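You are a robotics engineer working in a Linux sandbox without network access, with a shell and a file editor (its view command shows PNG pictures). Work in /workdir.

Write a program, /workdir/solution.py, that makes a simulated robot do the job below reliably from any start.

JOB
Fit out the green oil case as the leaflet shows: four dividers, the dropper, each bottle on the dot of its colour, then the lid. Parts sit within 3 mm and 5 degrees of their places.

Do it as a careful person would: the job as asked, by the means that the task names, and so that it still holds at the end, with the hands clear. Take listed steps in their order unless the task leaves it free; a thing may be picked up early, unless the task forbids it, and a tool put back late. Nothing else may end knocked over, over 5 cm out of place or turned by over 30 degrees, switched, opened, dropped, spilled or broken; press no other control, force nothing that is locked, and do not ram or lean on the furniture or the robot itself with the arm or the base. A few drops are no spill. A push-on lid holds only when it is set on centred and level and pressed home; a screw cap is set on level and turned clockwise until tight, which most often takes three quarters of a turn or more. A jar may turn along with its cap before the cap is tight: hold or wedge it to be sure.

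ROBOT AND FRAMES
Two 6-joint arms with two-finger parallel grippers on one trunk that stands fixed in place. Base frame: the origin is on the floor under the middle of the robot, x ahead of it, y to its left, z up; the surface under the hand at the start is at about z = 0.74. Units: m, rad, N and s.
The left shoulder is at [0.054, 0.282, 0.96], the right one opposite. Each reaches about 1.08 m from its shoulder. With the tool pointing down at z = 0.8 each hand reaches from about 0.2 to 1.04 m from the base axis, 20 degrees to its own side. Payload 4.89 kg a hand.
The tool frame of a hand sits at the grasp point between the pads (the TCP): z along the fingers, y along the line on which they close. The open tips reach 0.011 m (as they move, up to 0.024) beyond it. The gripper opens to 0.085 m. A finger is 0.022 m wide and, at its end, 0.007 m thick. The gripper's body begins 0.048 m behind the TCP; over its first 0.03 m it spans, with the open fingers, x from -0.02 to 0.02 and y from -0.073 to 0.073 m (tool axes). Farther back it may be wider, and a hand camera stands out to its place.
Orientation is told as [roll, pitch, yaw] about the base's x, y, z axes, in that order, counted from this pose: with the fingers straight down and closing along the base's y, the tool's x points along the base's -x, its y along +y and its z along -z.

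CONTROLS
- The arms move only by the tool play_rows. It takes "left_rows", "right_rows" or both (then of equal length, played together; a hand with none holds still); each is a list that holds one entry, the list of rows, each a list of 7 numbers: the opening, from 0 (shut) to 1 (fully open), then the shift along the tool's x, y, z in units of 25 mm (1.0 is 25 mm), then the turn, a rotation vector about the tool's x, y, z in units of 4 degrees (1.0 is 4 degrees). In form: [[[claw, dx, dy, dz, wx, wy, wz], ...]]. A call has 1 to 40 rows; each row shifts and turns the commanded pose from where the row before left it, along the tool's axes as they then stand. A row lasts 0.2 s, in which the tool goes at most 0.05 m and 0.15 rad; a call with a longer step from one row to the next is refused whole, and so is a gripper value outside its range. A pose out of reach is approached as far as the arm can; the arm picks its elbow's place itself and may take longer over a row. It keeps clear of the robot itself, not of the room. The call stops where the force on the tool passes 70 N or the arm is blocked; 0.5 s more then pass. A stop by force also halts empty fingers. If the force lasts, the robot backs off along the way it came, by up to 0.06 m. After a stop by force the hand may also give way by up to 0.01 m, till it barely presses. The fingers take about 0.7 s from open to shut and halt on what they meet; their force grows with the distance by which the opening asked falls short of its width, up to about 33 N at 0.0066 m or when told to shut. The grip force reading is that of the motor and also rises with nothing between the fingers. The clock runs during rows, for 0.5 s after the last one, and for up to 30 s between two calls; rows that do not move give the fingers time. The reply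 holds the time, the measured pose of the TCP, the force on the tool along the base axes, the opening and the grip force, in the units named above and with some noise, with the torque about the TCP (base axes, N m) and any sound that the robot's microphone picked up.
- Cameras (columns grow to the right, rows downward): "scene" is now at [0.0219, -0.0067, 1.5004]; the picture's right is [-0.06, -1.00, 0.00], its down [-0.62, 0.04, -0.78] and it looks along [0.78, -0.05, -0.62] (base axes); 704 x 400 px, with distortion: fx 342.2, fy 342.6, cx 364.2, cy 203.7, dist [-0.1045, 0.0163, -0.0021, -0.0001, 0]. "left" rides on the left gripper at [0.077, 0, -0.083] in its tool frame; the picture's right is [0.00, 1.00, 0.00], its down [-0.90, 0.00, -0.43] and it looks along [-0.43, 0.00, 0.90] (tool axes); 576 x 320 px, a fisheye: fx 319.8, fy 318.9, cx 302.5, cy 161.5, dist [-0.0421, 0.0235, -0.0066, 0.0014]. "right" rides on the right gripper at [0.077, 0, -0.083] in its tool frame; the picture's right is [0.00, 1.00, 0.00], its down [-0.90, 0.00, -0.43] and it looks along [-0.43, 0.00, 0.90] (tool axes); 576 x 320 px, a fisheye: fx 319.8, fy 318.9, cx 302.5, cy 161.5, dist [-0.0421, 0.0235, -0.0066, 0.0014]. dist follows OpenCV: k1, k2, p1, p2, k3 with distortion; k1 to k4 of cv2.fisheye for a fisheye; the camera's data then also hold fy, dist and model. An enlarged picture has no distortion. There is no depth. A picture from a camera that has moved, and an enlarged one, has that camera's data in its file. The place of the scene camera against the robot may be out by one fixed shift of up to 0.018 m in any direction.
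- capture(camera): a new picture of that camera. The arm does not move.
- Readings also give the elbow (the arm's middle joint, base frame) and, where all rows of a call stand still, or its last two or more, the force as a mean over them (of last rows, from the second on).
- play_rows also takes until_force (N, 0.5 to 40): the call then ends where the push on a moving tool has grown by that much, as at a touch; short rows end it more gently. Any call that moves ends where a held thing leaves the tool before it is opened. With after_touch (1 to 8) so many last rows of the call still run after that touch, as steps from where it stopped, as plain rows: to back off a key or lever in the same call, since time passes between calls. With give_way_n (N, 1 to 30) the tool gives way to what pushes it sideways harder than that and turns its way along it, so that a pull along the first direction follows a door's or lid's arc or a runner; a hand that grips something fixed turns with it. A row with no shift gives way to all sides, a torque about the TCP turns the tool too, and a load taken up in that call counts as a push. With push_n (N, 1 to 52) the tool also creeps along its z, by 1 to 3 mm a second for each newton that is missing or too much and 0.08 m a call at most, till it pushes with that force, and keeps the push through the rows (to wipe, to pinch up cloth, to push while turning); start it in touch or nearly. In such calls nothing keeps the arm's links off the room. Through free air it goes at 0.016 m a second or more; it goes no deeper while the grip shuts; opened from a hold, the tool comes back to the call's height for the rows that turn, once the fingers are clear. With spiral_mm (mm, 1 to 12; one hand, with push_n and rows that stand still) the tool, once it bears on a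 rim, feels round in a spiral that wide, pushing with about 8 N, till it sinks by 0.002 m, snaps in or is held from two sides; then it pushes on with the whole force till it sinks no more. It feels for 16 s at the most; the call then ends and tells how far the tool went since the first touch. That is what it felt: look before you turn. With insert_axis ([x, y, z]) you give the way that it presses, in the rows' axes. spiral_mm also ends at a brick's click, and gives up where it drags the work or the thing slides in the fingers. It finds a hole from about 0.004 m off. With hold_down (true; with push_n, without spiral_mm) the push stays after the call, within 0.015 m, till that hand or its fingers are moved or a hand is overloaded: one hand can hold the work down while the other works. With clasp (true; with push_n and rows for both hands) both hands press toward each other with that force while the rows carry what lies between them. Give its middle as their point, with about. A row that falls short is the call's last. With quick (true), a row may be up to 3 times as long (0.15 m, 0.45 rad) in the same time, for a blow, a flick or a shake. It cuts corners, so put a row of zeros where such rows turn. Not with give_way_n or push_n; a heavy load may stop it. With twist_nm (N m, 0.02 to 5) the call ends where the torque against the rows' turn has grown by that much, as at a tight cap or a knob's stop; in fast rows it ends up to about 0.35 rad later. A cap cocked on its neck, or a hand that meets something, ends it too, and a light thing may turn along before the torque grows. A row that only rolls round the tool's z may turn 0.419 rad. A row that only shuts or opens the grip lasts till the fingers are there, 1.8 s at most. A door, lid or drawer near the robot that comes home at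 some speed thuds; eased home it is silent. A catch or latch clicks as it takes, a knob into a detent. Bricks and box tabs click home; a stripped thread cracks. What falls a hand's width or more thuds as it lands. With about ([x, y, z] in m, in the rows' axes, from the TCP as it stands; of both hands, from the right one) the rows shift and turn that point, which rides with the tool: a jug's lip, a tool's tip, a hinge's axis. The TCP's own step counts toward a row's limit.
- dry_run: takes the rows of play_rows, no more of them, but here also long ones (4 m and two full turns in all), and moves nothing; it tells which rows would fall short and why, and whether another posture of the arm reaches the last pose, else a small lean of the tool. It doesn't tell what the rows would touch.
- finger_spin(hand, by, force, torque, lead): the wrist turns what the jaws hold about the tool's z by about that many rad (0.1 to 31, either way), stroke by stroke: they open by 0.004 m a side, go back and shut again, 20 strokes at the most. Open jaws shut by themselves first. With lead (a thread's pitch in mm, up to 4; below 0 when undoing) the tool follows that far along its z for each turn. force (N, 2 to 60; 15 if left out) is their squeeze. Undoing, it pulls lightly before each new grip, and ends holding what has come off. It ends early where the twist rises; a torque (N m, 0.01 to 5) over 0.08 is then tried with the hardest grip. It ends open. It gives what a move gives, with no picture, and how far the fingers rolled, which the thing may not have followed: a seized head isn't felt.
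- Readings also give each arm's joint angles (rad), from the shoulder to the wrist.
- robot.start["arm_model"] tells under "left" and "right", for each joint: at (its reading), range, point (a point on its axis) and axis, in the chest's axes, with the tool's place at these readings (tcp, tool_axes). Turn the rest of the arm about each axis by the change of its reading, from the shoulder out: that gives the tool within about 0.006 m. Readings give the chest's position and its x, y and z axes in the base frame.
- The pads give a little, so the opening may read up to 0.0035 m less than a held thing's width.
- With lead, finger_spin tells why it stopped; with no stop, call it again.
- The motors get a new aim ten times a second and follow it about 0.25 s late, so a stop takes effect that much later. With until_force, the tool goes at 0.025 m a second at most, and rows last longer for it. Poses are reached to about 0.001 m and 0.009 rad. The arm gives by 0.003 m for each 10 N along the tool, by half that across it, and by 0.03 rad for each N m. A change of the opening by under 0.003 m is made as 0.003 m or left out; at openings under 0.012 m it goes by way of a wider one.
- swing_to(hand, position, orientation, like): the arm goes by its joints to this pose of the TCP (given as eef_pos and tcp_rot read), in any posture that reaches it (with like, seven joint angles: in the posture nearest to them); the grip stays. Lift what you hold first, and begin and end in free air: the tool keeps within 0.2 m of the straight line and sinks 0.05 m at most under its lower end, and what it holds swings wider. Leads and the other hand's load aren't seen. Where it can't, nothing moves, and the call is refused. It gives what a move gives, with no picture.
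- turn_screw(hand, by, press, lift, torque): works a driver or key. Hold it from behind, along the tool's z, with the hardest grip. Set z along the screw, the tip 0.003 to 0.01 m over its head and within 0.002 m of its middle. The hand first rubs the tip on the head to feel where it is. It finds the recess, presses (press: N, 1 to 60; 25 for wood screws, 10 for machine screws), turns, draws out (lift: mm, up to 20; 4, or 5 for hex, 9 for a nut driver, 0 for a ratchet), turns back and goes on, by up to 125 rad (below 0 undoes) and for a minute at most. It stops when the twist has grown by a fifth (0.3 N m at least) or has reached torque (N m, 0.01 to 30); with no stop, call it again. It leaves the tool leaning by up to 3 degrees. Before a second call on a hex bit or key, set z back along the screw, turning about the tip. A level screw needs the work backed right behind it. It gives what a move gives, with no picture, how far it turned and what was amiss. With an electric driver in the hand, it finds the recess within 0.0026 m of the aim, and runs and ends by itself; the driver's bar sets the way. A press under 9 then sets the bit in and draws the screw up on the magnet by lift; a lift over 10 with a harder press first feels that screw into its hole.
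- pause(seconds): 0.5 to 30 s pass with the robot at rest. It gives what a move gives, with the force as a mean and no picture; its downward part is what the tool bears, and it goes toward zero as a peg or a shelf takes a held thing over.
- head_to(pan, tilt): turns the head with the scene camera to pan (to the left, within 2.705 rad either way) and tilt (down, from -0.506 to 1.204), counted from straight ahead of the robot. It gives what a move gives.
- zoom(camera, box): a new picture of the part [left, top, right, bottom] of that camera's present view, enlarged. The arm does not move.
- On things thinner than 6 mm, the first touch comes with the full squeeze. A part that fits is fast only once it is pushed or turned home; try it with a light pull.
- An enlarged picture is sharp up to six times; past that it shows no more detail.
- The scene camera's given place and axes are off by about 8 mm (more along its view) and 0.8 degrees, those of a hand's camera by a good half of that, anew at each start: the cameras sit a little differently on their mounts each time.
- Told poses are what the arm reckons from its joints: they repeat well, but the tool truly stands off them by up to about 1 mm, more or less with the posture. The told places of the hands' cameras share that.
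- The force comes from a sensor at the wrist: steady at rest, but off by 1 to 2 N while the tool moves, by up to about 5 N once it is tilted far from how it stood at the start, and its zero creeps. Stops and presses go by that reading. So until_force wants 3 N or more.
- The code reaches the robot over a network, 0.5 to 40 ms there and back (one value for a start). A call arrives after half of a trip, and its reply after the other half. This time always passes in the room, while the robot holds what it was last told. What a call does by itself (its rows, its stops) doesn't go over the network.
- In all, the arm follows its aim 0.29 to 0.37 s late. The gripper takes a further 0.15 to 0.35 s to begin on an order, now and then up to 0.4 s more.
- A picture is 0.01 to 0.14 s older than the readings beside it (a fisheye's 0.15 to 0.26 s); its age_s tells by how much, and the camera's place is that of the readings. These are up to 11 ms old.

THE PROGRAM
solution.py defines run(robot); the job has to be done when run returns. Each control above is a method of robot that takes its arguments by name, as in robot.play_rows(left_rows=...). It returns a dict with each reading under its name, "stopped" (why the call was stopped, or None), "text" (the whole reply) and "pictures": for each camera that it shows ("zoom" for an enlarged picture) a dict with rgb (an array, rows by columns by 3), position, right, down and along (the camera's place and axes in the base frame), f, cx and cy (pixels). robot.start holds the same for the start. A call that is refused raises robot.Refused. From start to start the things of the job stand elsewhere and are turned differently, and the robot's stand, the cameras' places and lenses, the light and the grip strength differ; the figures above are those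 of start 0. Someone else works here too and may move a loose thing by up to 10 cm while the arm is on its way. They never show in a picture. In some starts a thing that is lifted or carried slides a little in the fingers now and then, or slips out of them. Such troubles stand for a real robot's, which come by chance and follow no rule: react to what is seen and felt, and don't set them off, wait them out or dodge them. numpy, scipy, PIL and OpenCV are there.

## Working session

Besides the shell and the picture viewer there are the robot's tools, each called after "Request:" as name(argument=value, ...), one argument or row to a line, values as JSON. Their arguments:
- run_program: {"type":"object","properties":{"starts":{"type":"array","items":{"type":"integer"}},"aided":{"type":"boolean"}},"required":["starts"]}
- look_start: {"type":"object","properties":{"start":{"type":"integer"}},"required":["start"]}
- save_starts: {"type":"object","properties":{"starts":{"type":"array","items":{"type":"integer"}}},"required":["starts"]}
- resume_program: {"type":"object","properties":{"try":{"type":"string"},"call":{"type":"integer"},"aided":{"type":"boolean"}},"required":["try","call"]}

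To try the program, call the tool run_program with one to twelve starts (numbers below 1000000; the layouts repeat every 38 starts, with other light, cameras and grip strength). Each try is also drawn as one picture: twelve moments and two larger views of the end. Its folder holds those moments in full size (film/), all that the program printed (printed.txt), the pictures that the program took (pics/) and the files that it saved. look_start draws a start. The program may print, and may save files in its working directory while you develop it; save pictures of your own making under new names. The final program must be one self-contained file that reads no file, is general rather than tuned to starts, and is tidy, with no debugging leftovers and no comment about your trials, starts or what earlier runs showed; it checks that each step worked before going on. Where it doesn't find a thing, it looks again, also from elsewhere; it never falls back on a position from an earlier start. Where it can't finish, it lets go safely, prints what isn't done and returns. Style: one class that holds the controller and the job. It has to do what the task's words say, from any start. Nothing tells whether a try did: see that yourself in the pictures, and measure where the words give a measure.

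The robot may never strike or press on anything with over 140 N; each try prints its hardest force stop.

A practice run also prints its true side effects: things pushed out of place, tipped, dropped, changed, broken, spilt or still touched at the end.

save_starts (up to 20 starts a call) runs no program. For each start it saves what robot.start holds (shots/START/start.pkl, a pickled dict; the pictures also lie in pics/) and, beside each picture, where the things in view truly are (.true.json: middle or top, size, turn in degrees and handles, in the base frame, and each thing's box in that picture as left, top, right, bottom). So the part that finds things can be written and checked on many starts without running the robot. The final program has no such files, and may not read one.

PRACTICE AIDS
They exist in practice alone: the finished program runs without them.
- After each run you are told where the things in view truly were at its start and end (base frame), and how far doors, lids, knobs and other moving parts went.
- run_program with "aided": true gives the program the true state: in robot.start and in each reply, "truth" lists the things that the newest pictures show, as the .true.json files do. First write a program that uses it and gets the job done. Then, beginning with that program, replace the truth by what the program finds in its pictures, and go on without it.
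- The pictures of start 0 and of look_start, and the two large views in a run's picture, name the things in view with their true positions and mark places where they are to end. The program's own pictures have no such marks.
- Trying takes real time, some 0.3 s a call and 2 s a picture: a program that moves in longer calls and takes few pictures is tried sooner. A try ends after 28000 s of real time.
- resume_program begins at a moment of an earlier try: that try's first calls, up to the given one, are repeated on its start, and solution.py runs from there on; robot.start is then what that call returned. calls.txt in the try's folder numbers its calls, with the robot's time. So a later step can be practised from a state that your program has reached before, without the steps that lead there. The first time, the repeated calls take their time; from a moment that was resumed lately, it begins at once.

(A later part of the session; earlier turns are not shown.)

View /workdir/view/a.png

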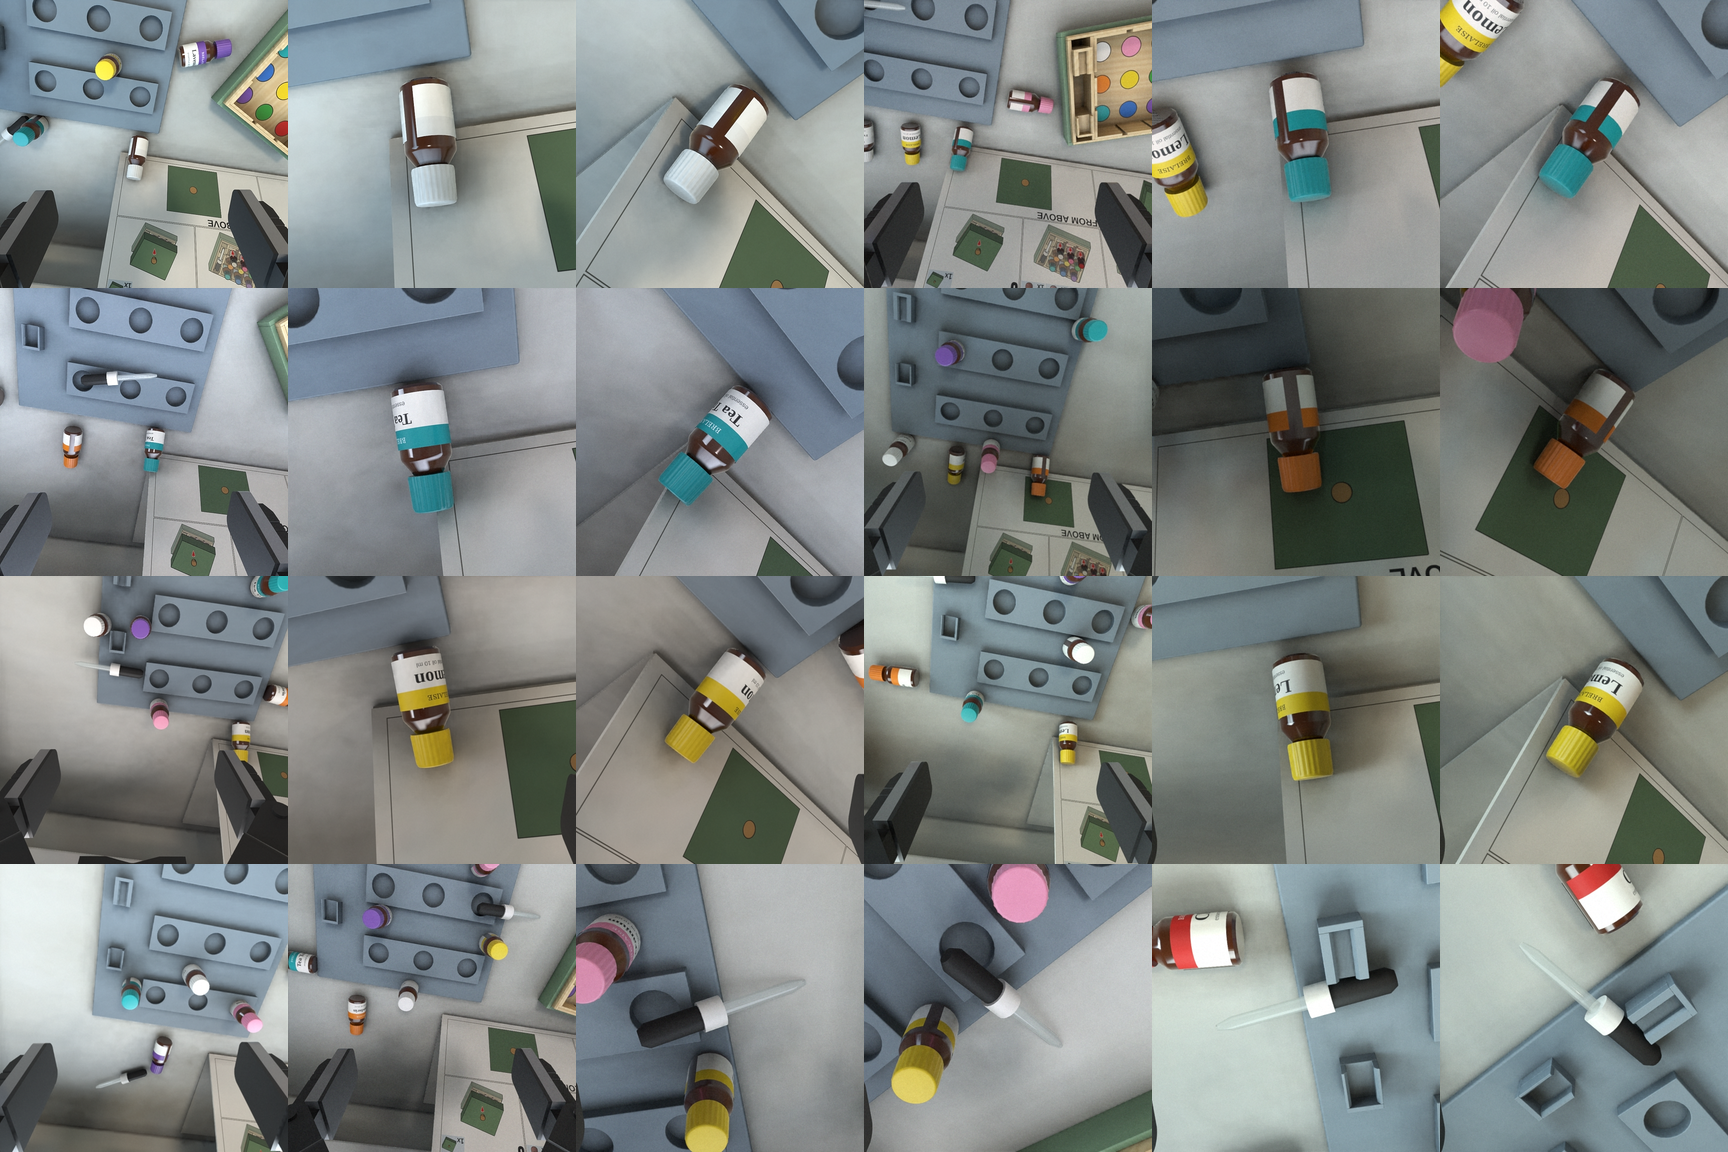

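```bash
cd /workdir && ls -la . dev runs view | head -120
```

```text
.:
total 44
drwxr-xr-x  8 agent agent 4096 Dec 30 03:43 .
drwxr-xr-x 22 root  root  4096 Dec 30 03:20 ..
drwxr-xr-x  3 agent agent 4096 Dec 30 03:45 dev
drwxr-xr-x  2 agent agent 4096 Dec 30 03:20 pics
drwxr-xr-x 17 agent agent 4096 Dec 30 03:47 runs
drwxr-xr-x 40 agent agent 4096 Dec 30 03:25 shots
-rw-r--r--  1 agent agent 6284 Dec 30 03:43 solution.py
drwxr-xr-x  3 agent agent 4096 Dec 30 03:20 start0
drwxr-xr-x  2 agent agent 4096 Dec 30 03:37 view

dev:
total 52
drwxr-xr-x 3 agent agent 4096 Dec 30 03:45 .
drwxr-xr-x 8 agent agent 4096 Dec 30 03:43 ..
-rw-r--r-- 1 agent agent  304 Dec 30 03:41 cal0.npy
-rw-r--r-- 1 agent agent 3102 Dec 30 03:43 core0.py
-rw-r--r-- 1 agent agent  146 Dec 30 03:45 dlog.py
-rw-r--r-- 1 agent agent 1006 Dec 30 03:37 m2.py
-rw-r--r-- 1 agent agent 4400 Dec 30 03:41 meas.py
-rw-r--r-- 1 agent agent  554 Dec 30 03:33 mont.py
drwxr-xr-x 2 agent agent 4096 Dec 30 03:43 src
-rw-r--r-- 1 agent agent  570 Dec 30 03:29 stats.py
-rw-r--r-- 1 agent agent  579 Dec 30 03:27 truths.py
-rw-r--r-- 1 agent agent 1898 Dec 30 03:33 xlib.py

runs:
total 68
drwxr-xr-x 17 agent agent 4096 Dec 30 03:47 .
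drwxr-xr-x  8 agent agent 4096 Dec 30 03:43 ..
drwxr-xr-x  4 agent agent 4096 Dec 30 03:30 003_start0
drwxr-xr-x  4 agent agent 4096 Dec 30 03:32 004_start0
drwxr-xr-x  4 agent agent 4096 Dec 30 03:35 005_start0
drwxr-xr-x  4 agent agent 4096 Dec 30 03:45 006_start16
drwxr-xr-x  4 agent agent 4096 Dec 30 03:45 006_start4
drwxr-xr-x  4 agent agent 4096 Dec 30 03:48 007_start10
drwxr-xr-x  4 agent agent 4096 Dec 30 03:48 007_start11
drwxr-xr-x  4 agent agent 4096 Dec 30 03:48 007_start12
drwxr-xr-x  4 agent agent 4096 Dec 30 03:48 007_start20
drwxr-xr-x  4 agent agent 4096 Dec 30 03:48 007_start24
drwxr-xr-x  4 agent agent 4096 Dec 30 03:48 007_start27
drwxr-xr-x  4 agent agent 4096 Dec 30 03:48 007_start30
drwxr-xr-x  4 agent agent 4096 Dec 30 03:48 007_start37
drwxr-xr-x  4 agent agent 4096 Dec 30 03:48 007_start5
drwxr-xr-x  4 agent agent 4096 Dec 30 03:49 007_start6

view:
total 19620
drwxr-xr-x 2 agent agent    4096 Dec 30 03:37 .
drwxr-xr-x 8 agent agent    4096 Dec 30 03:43 ..
-rw-r--r-- 1 agent agent 2755638 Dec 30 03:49 a.png
-rw-r--r-- 1 agent agent 2458981 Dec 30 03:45 b.png
-rw-r--r-- 1 agent agent  688169 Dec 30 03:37 c.png
-rw-r--r-- 1 agent agent 2186940 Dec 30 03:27 sc0.png
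-rw-r--r-- 1 agent agent 2154648 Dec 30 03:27 sc12.png
-rw-r--r-- 1 agent agent 2207169 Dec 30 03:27 sc18.png
-rw-r--r-- 1 agent agent 2332566 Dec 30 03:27 sc24.png
-rw-r--r-- 1 agent agent 2158081 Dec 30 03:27 sc30.png
-rw-r--r-- 1 agent agent  726654 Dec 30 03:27 sc36.png
-rw-r--r-- 1 agent agent 2394738 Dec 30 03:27 sc6.png
```

```bash
cd /workdir && cat dev/core0.py && cat dev/meas.py && cat dev/dlog.py dev/truths.py dev/mont.py
```

```text
from types import SimpleNamespace
import cv2
import numpy as np
from numpy.linalg import inv, norm
from scipy.spatial.transform import Rotation
MM=0.001; DEG=np.pi/180; TABLE=0.74
X,Y,Z=np.eye(3)
DOWN=np.diag([-1.,1.,-1.])
def turn(v): return Rotation.from_rotvec(v).as_matrix()
def rotvec(R): return Rotation.from_matrix(R[:3,:3]).as_rotvec()
def unit(v): return v/norm(v,axis=-1,keepdims=True)
def frame(p=(0,0,0),R=np.eye(3)):
    T=np.eye(4); T[:3,:3]=R; T[:3,3]=p; return T
def carry(T,P): return np.asarray(P)@T[:3,:3].T+T[:3,3]
def wrap(a): return (a+np.pi)%(2*np.pi)-np.pi
UPPER,FORE,SIDE,WRIST,HAND=0.425,0.392,0.134,0.1,0.242
class Core:
    def __init__(s,robot):
        s.robot=robot; s.state=robot.start; s.opening={'left':0.085,'right':0.085}; s.log=[]
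        s.mount={h:inv(s.tool(h))@s.cam(robot.start['pictures'][h]) for h in s.opening}
    def cam(s,p):
        return frame(p['position'],Rotation.from_matrix(np.array([p['right'],p['down'],p['along']]).T).as_matrix())
    def tool(s,h): return frame(s.state[h+'_eef_pos'],Rotation.from_euler('xyz',s.state[h+'_tcp_rot']).as_matrix()@DOWN)
    def ik(s,h,T):
        sg=1 if h=='right' else -1
        base=np.array([0.06,-0.42*sg,0.96]); W=T[:3,3]-HAND*T[:3,2]-base
        r=np.hypot(W[0],W[1])
        if r<0.2: return None
        phi=np.arctan2(W[1],W[0])-np.arcsin(sg*SIDE/r); Rz=turn(Z*phi)
        W=W@Rz; Rl=Rz.T@T[:3,:3]; z=Rl[:,2]; e=unit(np.cross(z,Y)); psi=np.arctan2(-e[2],e[0])
        A=W-WRIST*e; d2=A[0]**2+A[2]**2; c=(d2-UPPER**2-FORE**2)/(2*UPPER*FORE)
        if abs(c)>1: return None
        el=np.arccos(c); sh=np.arctan2(A[0],A[2])-np.arctan2(FORE*np.sin(el),UPPER+FORE*np.cos(el))
        roll=np.arcsin(z[1]); Rw=(turn(Y*psi)@turn(X*roll)@DOWN).T@Rl
        return np.array([phi,sh,el,psi,roll,np.arctan2(Rw[1,0],Rw[0,0])])
    def fk(s,h,q):
        sg=1 if h=='right' else -1
        phi,sh,el,psi,roll,spin=q; Rz=turn(Z*phi)
        A=UPPER*np.array([np.sin(sh),0,np.cos(sh)])+FORE*np.array([np.sin(sh+el),0,np.cos(sh+el)])+sg*SIDE*Y
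        R=turn(Y*psi)@turn(X*roll)@DOWN@turn(Z*spin)
        return frame(np.array([0.06,-0.42*sg,0.96])+Rz@(A+WRIST*turn(Y*psi)[:,0]+HAND*R[:,2]),Rz@R)
    def play(s,h,poses,rest=2,**kw):
        rows=[]; T=s.tool(h); c=min(1,s.opening[h]/0.0853)
        for P in poses:
            D=inv(T)@P; rows.append([c,*(D[:3,3]/0.025),*(rotvec(D)/(4*DEG))]); T=P
        rows+=[[c]+[0]*6]*rest
        for k in range(0,len(rows),40):
            s.state=s.robot.play_rows(**{h+'_rows':[np.array(rows[k:k+40],float).tolist()]},**kw)
            if s.state['stopped']: print('STOP',s.state['stopped']); break
    def travel(s,h,T):
        a,b=s.ik(h,s.tool(h)),s.ik(h,T); n=1
        while True:
            P=[s.tool(h)]+[s.fk(h,a+(b-a)*(k+1)/n) for k in range(n)]
            m=max(max(norm(B[:3,3]-A[:3,3])/0.047,norm(rotvec(inv(A)@B))/0.14) for A,B in zip(P,P[1:]))
            if m<=1: break
            n=int(np.ceil(n*m))
        s.play(h,P[1:])
        if s.state['stopped']: print('   at',np.round(s.ik(h,s.tool(h)),2),s.state[h+'_joint angles'],'to',np.round(b,2))
import pickle, numpy as np, cv2
from scipy.spatial.transform import Rotation as Rot
from scipy.optimize import least_squares
from scipy.ndimage import map_coordinates
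def rv(v): return Rot.from_rotvec(v).as_matrix()
class V:
    def __init__(s,p,d=np.zeros(6)):
        s.p=p; s.rgb=p['rgb']; R=np.array([p['right'],p['down'],p['along']]).T
        u,_,vt=np.linalg.svd(R); s.R0=u@vt; s.t0=np.array(p['position']); s.set(d)
    def set(s,d): s.R=s.R0@rv(d[3:]); s.t=s.t0+s.R0@d[:3]
    def proj(s,P):
        q=(np.asarray(P)-s.t)@s.R
        return np.stack([s.p['f']*q[...,0]/q[...,2]+s.p['cx'],s.p['f']*q[...,1]/q[...,2]+s.p['cy']],-1)
    def ray(s,uv):
        uv=np.asarray(uv,float)
        d=np.stack([(uv[...,0]-s.p['cx'])/s.p['f'],(uv[...,1]-s.p['cy'])/s.p['f'],np.ones(uv.shape[:-1])],-1)@s.R.T
        return d/np.linalg.norm(d,axis=-1,keepdims=True)
    def onz(s,uv,z):
        d=s.ray(uv); return s.t+d*((z-s.t[2])/d[...,2])[...,None]
    def samp(s,P):
        uv=s.proj(P).astype(np.float32)
        return cv2.remap(s.rgb,uv[...,0],uv[...,1],cv2.INTER_CUBIC)
def ortho(v,o,ex,ey,xr,yr,res,grid=0.005):
    xs=np.arange(xr[0],xr[1],res); ys=np.arange(yr[1],yr[0],-res)
    P=np.array(o)+xs[None,:,None]*np.array(ex)+ys[:,None,None]*np.array(ey)
    im=v.samp(P).copy(); ov=im.copy()
    for x in np.arange(np.ceil(xr[0]/grid),xr[1]/grid):
        c=int(round((x*grid-xr[0])/res)); cv2.line(ov,(c,0),(c,9999),(0,255,255) if x%2==0 else (0,100,255),1)
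    for y in np.arange(np.ceil(yr[0]/grid),yr[1]/grid):
        c=int(round((yr[1]-y*grid)/res)); cv2.line(ov,(0,c),(9999,c),(0,255,255) if y%2==0 else (0,100,255),1)
    im=cv2.addWeighted(im,0.7,ov,0.3,0)
    for x in np.arange(np.ceil(xr[0]/grid/2),xr[1]/grid/2):
        cv2.putText(im,'%d'%round(x*grid*2000),(int((x*grid*2-xr[0])/res)+2,12),0,0.4,(255,0,0),1)
    for y in np.arange(np.ceil(yr[0]/grid/2),yr[1]/grid/2):
        cv2.putText(im,'%d'%round(y*grid*2000),(2,int((yr[1]-y*grid*2)/res)-2),0,0.4,(255,0,0),1)
    return im
def rings(v,z):
    res=0.0005
    xs=np.arange(0.72,0.95,res); ys=np.arange(-0.14,0.09,res)
    P=np.stack(np.broadcast_arrays(xs[None,:],ys[:,None],z),-1)
    g=v.samp(P).max(2).astype(np.float32)
    bh=cv2.morphologyEx(g,cv2.MORPH_BLACKHAT,np.ones((7,7)))/(cv2.blur(g,(9,9))+10)
    best=None
    for r in (21,22,23,24):
        k=np.zeros((61,61),np.float32); cv2.circle(k,(30,30),r,1,2); k/=k.sum()
        sc=cv2.filter2D(np.minimum(bh,0.4),-1,k); best=sc if best is None else np.maximum(best,sc)
    out=[]
    for i in range(9):
        y,x=np.unravel_index(best.argmax(),best.shape)
        if best[y,x]<0.25: break
        c=P[y,x].copy(); cv2.circle(best,(int(x),int(y)),30,0,-1)
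        a=np.arange(48)*2*np.pi/48; rr=np.arange(0.008,0.0145,0.00005); U=np.stack([np.cos(a),np.sin(a),0*a],1)
        Q=c+U[:,None]*rr[None,:,None]
        pr=cv2.GaussianBlur(v.samp(Q).max(2).astype(np.float32),(0,0),sigmaX=4,sigmaY=0.01)
        E=c+U*rr[pr.argmin(1)][:,None]
        out.append((c,v.proj(E)))
    return out
if __name__=='__main__':
    L=pickle.load(open('/workdir/runs/005_start0/log.pkl','rb'))
    yaw=np.radians(-144); Rc=rv([0,0,yaw]); c0=np.array([0.833,-0.025,0.74])
    obs=[]
    for i,p in enumerate(L):
        if p['tag']!='case' or i in (18,40,0): continue
        v=V(p); rs=rings(v,0.746)
        for c,uv in rs:
            l=(c-c0)@Rc
            obs.append((v,p['cam'],int(round((l[0]+0.014)/0.035)),int(round(l[1]/0.039)),uv,i))
        0 and print(i,len(rs),[tuple(np.round(((c-c0)@Rc)[:2]*1000).astype(int).tolist()) for c,_ in rs][:4])
    def res(x):
        out=[]; Rr=rv([0,0,x[14]]); 
        for v,cam,i,j,uv,_ in obs:
            v.set(x[:6] if cam=='left' else x[6:12])
            c=np.array([x[12],x[13],x[15]])+Rr@np.array([i*x[16],j*x[17],0])
            if cam=='right': c=c+x[19:22]
            out.append((np.linalg.norm(v.onz(uv,c[2])-c,axis=1)-x[18])*1000)
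        out.append(np.array([x[16]-0.036,x[17]-0.04,x[15]-0.746])*1e6); return np.concatenate(out)
    x=np.r_[np.zeros(12),0.843,-0.017,yaw,0.746,0.036,0.04,0.011,0,0,0]
    s=least_squares(res,x,loss='cauchy',f_scale=0.3,x_scale=0.001)
    print(np.round(s.x*1000,2),np.median(abs(s.fun)))
    r=s.fun[:-3].reshape(len(obs),-1)
    for i in sorted({o[5] for o in obs}): print(i,np.round(np.median(abs(r[[o[5]==i for o in obs]])),3),end='; ')
    np.save('/workdir/dev/cal0.npy',s.x)
import pickle,cv2,glob
def load(d):
    L,T=pickle.load(open(d+'/log.pkl','rb'))
    for p in L: p['rgb']=cv2.imdecode(p['rgb'],1)
    return L,T
import json,glob,sys
def truth(s):
    th={}
    for c in ['scene','left','right']:
        for t in json.load(open(f'/workdir/shots/{s}/pics/000_{c}.true.json'))['things']:
            th[(t['name'],tuple(t['centre']))]=t
    return list(th.values())
if __name__=='__main__':
  for s in map(int,sys.argv[1:]):
    print('---',s)
    for t in sorted(truth(s),key=lambda t:t['name'][::-1]):
        print(f"  {t['name']:22s}",t['centre'],t['size'],t['yaw'],t['tilt'],t['foot_top_z'], {k:v for k,v in t.items() if k not in('name','centre','size','yaw','tilt','foot_top_z','box')})
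import sys
from PIL import Image
def mont(files,out,cols=2,scale=1):
    ims=[Image.open(f) if isinstance(f,str) else Image.fromarray(f) for f in files]
    if scale!=1: ims=[i.resize((int(i.width*scale),int(i.height*scale)),Image.LANCZOS) for i in ims]
    w=max(i.width for i in ims);h=max(i.height for i in ims)
    W=Image.new('RGB',(w*cols,h*((len(ims)+cols-1)//cols)))
    for k,i in enumerate(ims): W.paste(i,((k%cols)*w,(k//cols)*h))
    W.save(out)
if __name__=='__main__':
    mont(sys.argv[4:],sys.argv[1],int(sys.argv[2]),float(sys.argv[3]))
```

```bash
cd /workdir && cat solution.py
```

```text
from types import SimpleNamespace
import cv2
import numpy as np
from numpy.linalg import inv, norm
from scipy.spatial.transform import Rotation
MM=0.001; DEG=np.pi/180; TABLE=0.74
X,Y,Z=np.eye(3)
DOWN=np.diag([-1.,1.,-1.])
def turn(v): return Rotation.from_rotvec(v).as_matrix()
def rotvec(R): return Rotation.from_matrix(R[:3,:3]).as_rotvec()
def unit(v): return v/norm(v,axis=-1,keepdims=True)
def frame(p=(0,0,0),R=np.eye(3)):
    T=np.eye(4); T[:3,:3]=R; T[:3,3]=p; return T
def carry(T,P): return np.asarray(P)@T[:3,:3].T+T[:3,3]
def wrap(a): return (a+np.pi)%(2*np.pi)-np.pi
UPPER,FORE,SIDE,WRIST,HAND=0.425,0.392,0.134,0.1,0.242
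class Core:
    def __init__(s,robot):
        s.robot=robot; s.state=robot.start; s.opening={'left':0.085,'right':0.085}; s.log=[]
        s.mount={h:inv(s.tool(h))@s.cam(robot.start['pictures'][h]) for h in s.opening}
    def cam(s,p):
        return frame(p['position'],Rotation.from_matrix(np.array([p['right'],p['down'],p['along']]).T).as_matrix())
    def tool(s,h): return frame(s.state[h+'_eef_pos'],Rotation.from_euler('xyz',s.state[h+'_tcp_rot']).as_matrix()@DOWN)
    def ik(s,h,T):
        sg=1 if h=='right' else -1
        base=np.array([0.06,-0.42*sg,0.96]); W=T[:3,3]-HAND*T[:3,2]-base
        r=np.hypot(W[0],W[1])
        if r<0.2: return None
        phi=np.arctan2(W[1],W[0])-np.arcsin(sg*SIDE/r); Rz=turn(Z*phi)
        W=W@Rz; Rl=Rz.T@T[:3,:3]; z=Rl[:,2]; e=unit(np.cross(z,Y)); psi=np.arctan2(-e[2],e[0])
        A=W-WRIST*e; d2=A[0]**2+A[2]**2; c=(d2-UPPER**2-FORE**2)/(2*UPPER*FORE)
        if abs(c)>1: return None
        el=np.arccos(c); sh=np.arctan2(A[0],A[2])-np.arctan2(FORE*np.sin(el),UPPER+FORE*np.cos(el))
        roll=np.arcsin(z[1]); Rw=(turn(Y*psi)@turn(X*roll)@DOWN).T@Rl
        return np.array([phi,sh,el,psi,roll,np.arctan2(Rw[1,0],Rw[0,0])])
    def fk(s,h,q):
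        sg=1 if h=='right' else -1
        phi,sh,el,psi,roll,spin=q; Rz=turn(Z*phi)
        A=UPPER*np.array([np.sin(sh),0,np.cos(sh)])+FORE*np.array([np.sin(sh+el),0,np.cos(sh+el)])+sg*SIDE*Y
        R=turn(Y*psi)@turn(X*roll)@DOWN@turn(Z*spin)
        return frame(np.array([0.06,-0.42*sg,0.96])+Rz@(A+WRIST*turn(Y*psi)[:,0]+HAND*R[:,2]),Rz@R)
    def play(s,h,poses,rest=2,**kw):
        rows=[]; T=s.tool(h); c=min(1,s.opening[h]/0.0853)
        for P in poses:
            D=inv(T)@P; rows.append([c,*(D[:3,3]/0.025),*(rotvec(D)/(4*DEG))]); T=P
        rows+=[[c]+[0]*6]*rest
        for k in range(0,len(rows),40):
            s.state=s.robot.play_rows(**{h+'_rows':[np.array(rows[k:k+40],float).tolist()]},**kw)
            if s.state['stopped']: print('STOP',s.state['stopped']); break
    def travel(s,h,T):
        a,b=s.ik(h,s.tool(h)),s.ik(h,T); n=1
        while True:
            P=[s.tool(h)]+[s.fk(h,a+(b-a)*(k+1)/n) for k in range(n)]
            m=max(max(norm(B[:3,3]-A[:3,3])/0.047,norm(rotvec(inv(A)@B))/0.14) for A,B in zip(P,P[1:]))
            if m<=1: break
            n=int(np.ceil(n*m))
        s.play(h,P[1:])
        if s.state['stopped']: print('   at',np.round(s.ik(h,s.tool(h)),2),s.state[h+'_joint angles'],'to',np.round(b,2))
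import pickle
def run(robot):
    s=Core(robot); truth={}
    def note(r):
        for t in r.get('truth',[]):
            k=t['name']
            if 'divider' in k: k+=str(round(t['centre'][0],2))
            truth[k]=t
    note(robot.start)
    for h in ('left','right'):
        q=s.ik(h,s.tool(h)); print(h,np.round(q,3),s.state[h+'_joint angles'],np.abs(s.fk(h,q)-s.tool(h)).max())
    def pic(h,tag,half=None):
        p0=robot.start['pictures'][h]
        r=robot.capture(camera=h) if half is None else robot.zoom(camera=h,box=[p0['cx']-half,max(0,p0['cy']-half),p0['cx']+half,min(320,p0['cy']+half)])
        note(r)
        p=dict(list(r['pictures'].values())[0]); p['rgb']=cv2.imencode('.png',p['rgb'])[1]; p.update(tag=tag,cam=h,tool=s.tool(h),width=s.state[h+'_width'],truth=r['truth']); s.log.append(p)
    def lookat(h,pt,dist,yaw,els=(25,30,35,40,45,50,55)):
        for el in els:
            R=turn(Z*yaw*DEG)@DOWN@turn(Y*(25.4-el)*DEG)
            C=R@s.mount[h][:3,:3]; T=frame(np.array(pt)-dist*C[:,2]-R@s.mount[h][:3,3],R)
            q=s.ik(h,T)
            if q is not None and q[2]>0.25 and T[2,3]>0.84 and abs(q[5])<2.9: s.travel(h,T); return True
        print('no view',h,pt,yaw); return False
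    s.travel('left',frame([0.4,0.35,1.05],DOWN))
    s.travel('right',frame([0.4,-0.4,1.05],DOWN))
    r=robot.capture(camera='scene'); note(r); p=dict(r['pictures']['scene']); p['rgb']=cv2.imencode('.png',p['rgb'])[1]; p.update(tag='scene',cam='scene',truth=r['truth']); s.log.append(p)
    c=np.array(truth['oil case']['centre'])
    for h in ('right','left'):
        sg=1 if h=='right' else -1
        lookat(h,[0.82,0,0.76],0.40,sg*15,(20,25,30)); pic(h,'over'); pic(h,'overz',160)
        for yaw,dist in ((0,0.24),(70,0.24),(-60,0.24),(20,0.33)):
            if lookat(h,c,dist,sg*yaw,(25,30,35,40,45) if yaw else (25,30,35,40)): pic(h,'case',36/dist)
        if h=='right':
            lookat(h,[0.85,-0.32,0.76],0.40,0,(20,25,30)); pic(h,'over'); pic(h,'overz',160)
            lookat(h,[0.72,-0.32,0.76],0.33,0,(15,20,25,30)); pic(h,'overz',160)
            lookat(h,[0.96,-0.22,0.76],0.33,10,(20,25,30,35,40)); pic(h,'overz',160)
            lookat(h,[0.96,-0.42,0.76],0.33,0,(20,25,30,35,40)); pic(h,'overz',160)
            ts=[t for t in truth.values() if 'dropper' in t['name']]+sorted([t for t in truth.values() if 'bottle' in t['name']],key=lambda t:(not 20<t['tilt']<80,'frank' not in t['name'],-t['tilt']))[:3]
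            for t in ts:
                for yaw in (-10,50):
                    if lookat(h,t['centre'],0.21,yaw): pic(h,t['name'],100)
            s.travel('right',frame([0.6,-0.3,1.0],DOWN))
            s.travel('right',frame([0.4,-0.4,1.05],DOWN))
        else:
            lookat(h,[0.85,0.32,0.76],0.40,0,(20,25,30)); pic(h,'over'); pic(h,'overz',160)
            d=np.mean([t['centre'] for t in truth.values() if 'divider' in t['name']],0)
            for yaw in (-90,0):
                if lookat(h,d,0.21,yaw): pic(h,'div',135)
            for yaw in (-45,0):
                if lookat(h,np.array(truth['oil case lid']['centre'])+[0,0,0.01],0.27,yaw): pic(h,'lid',150)
    pickle.dump((s.log,truth),open('log.pkl','wb'))
```

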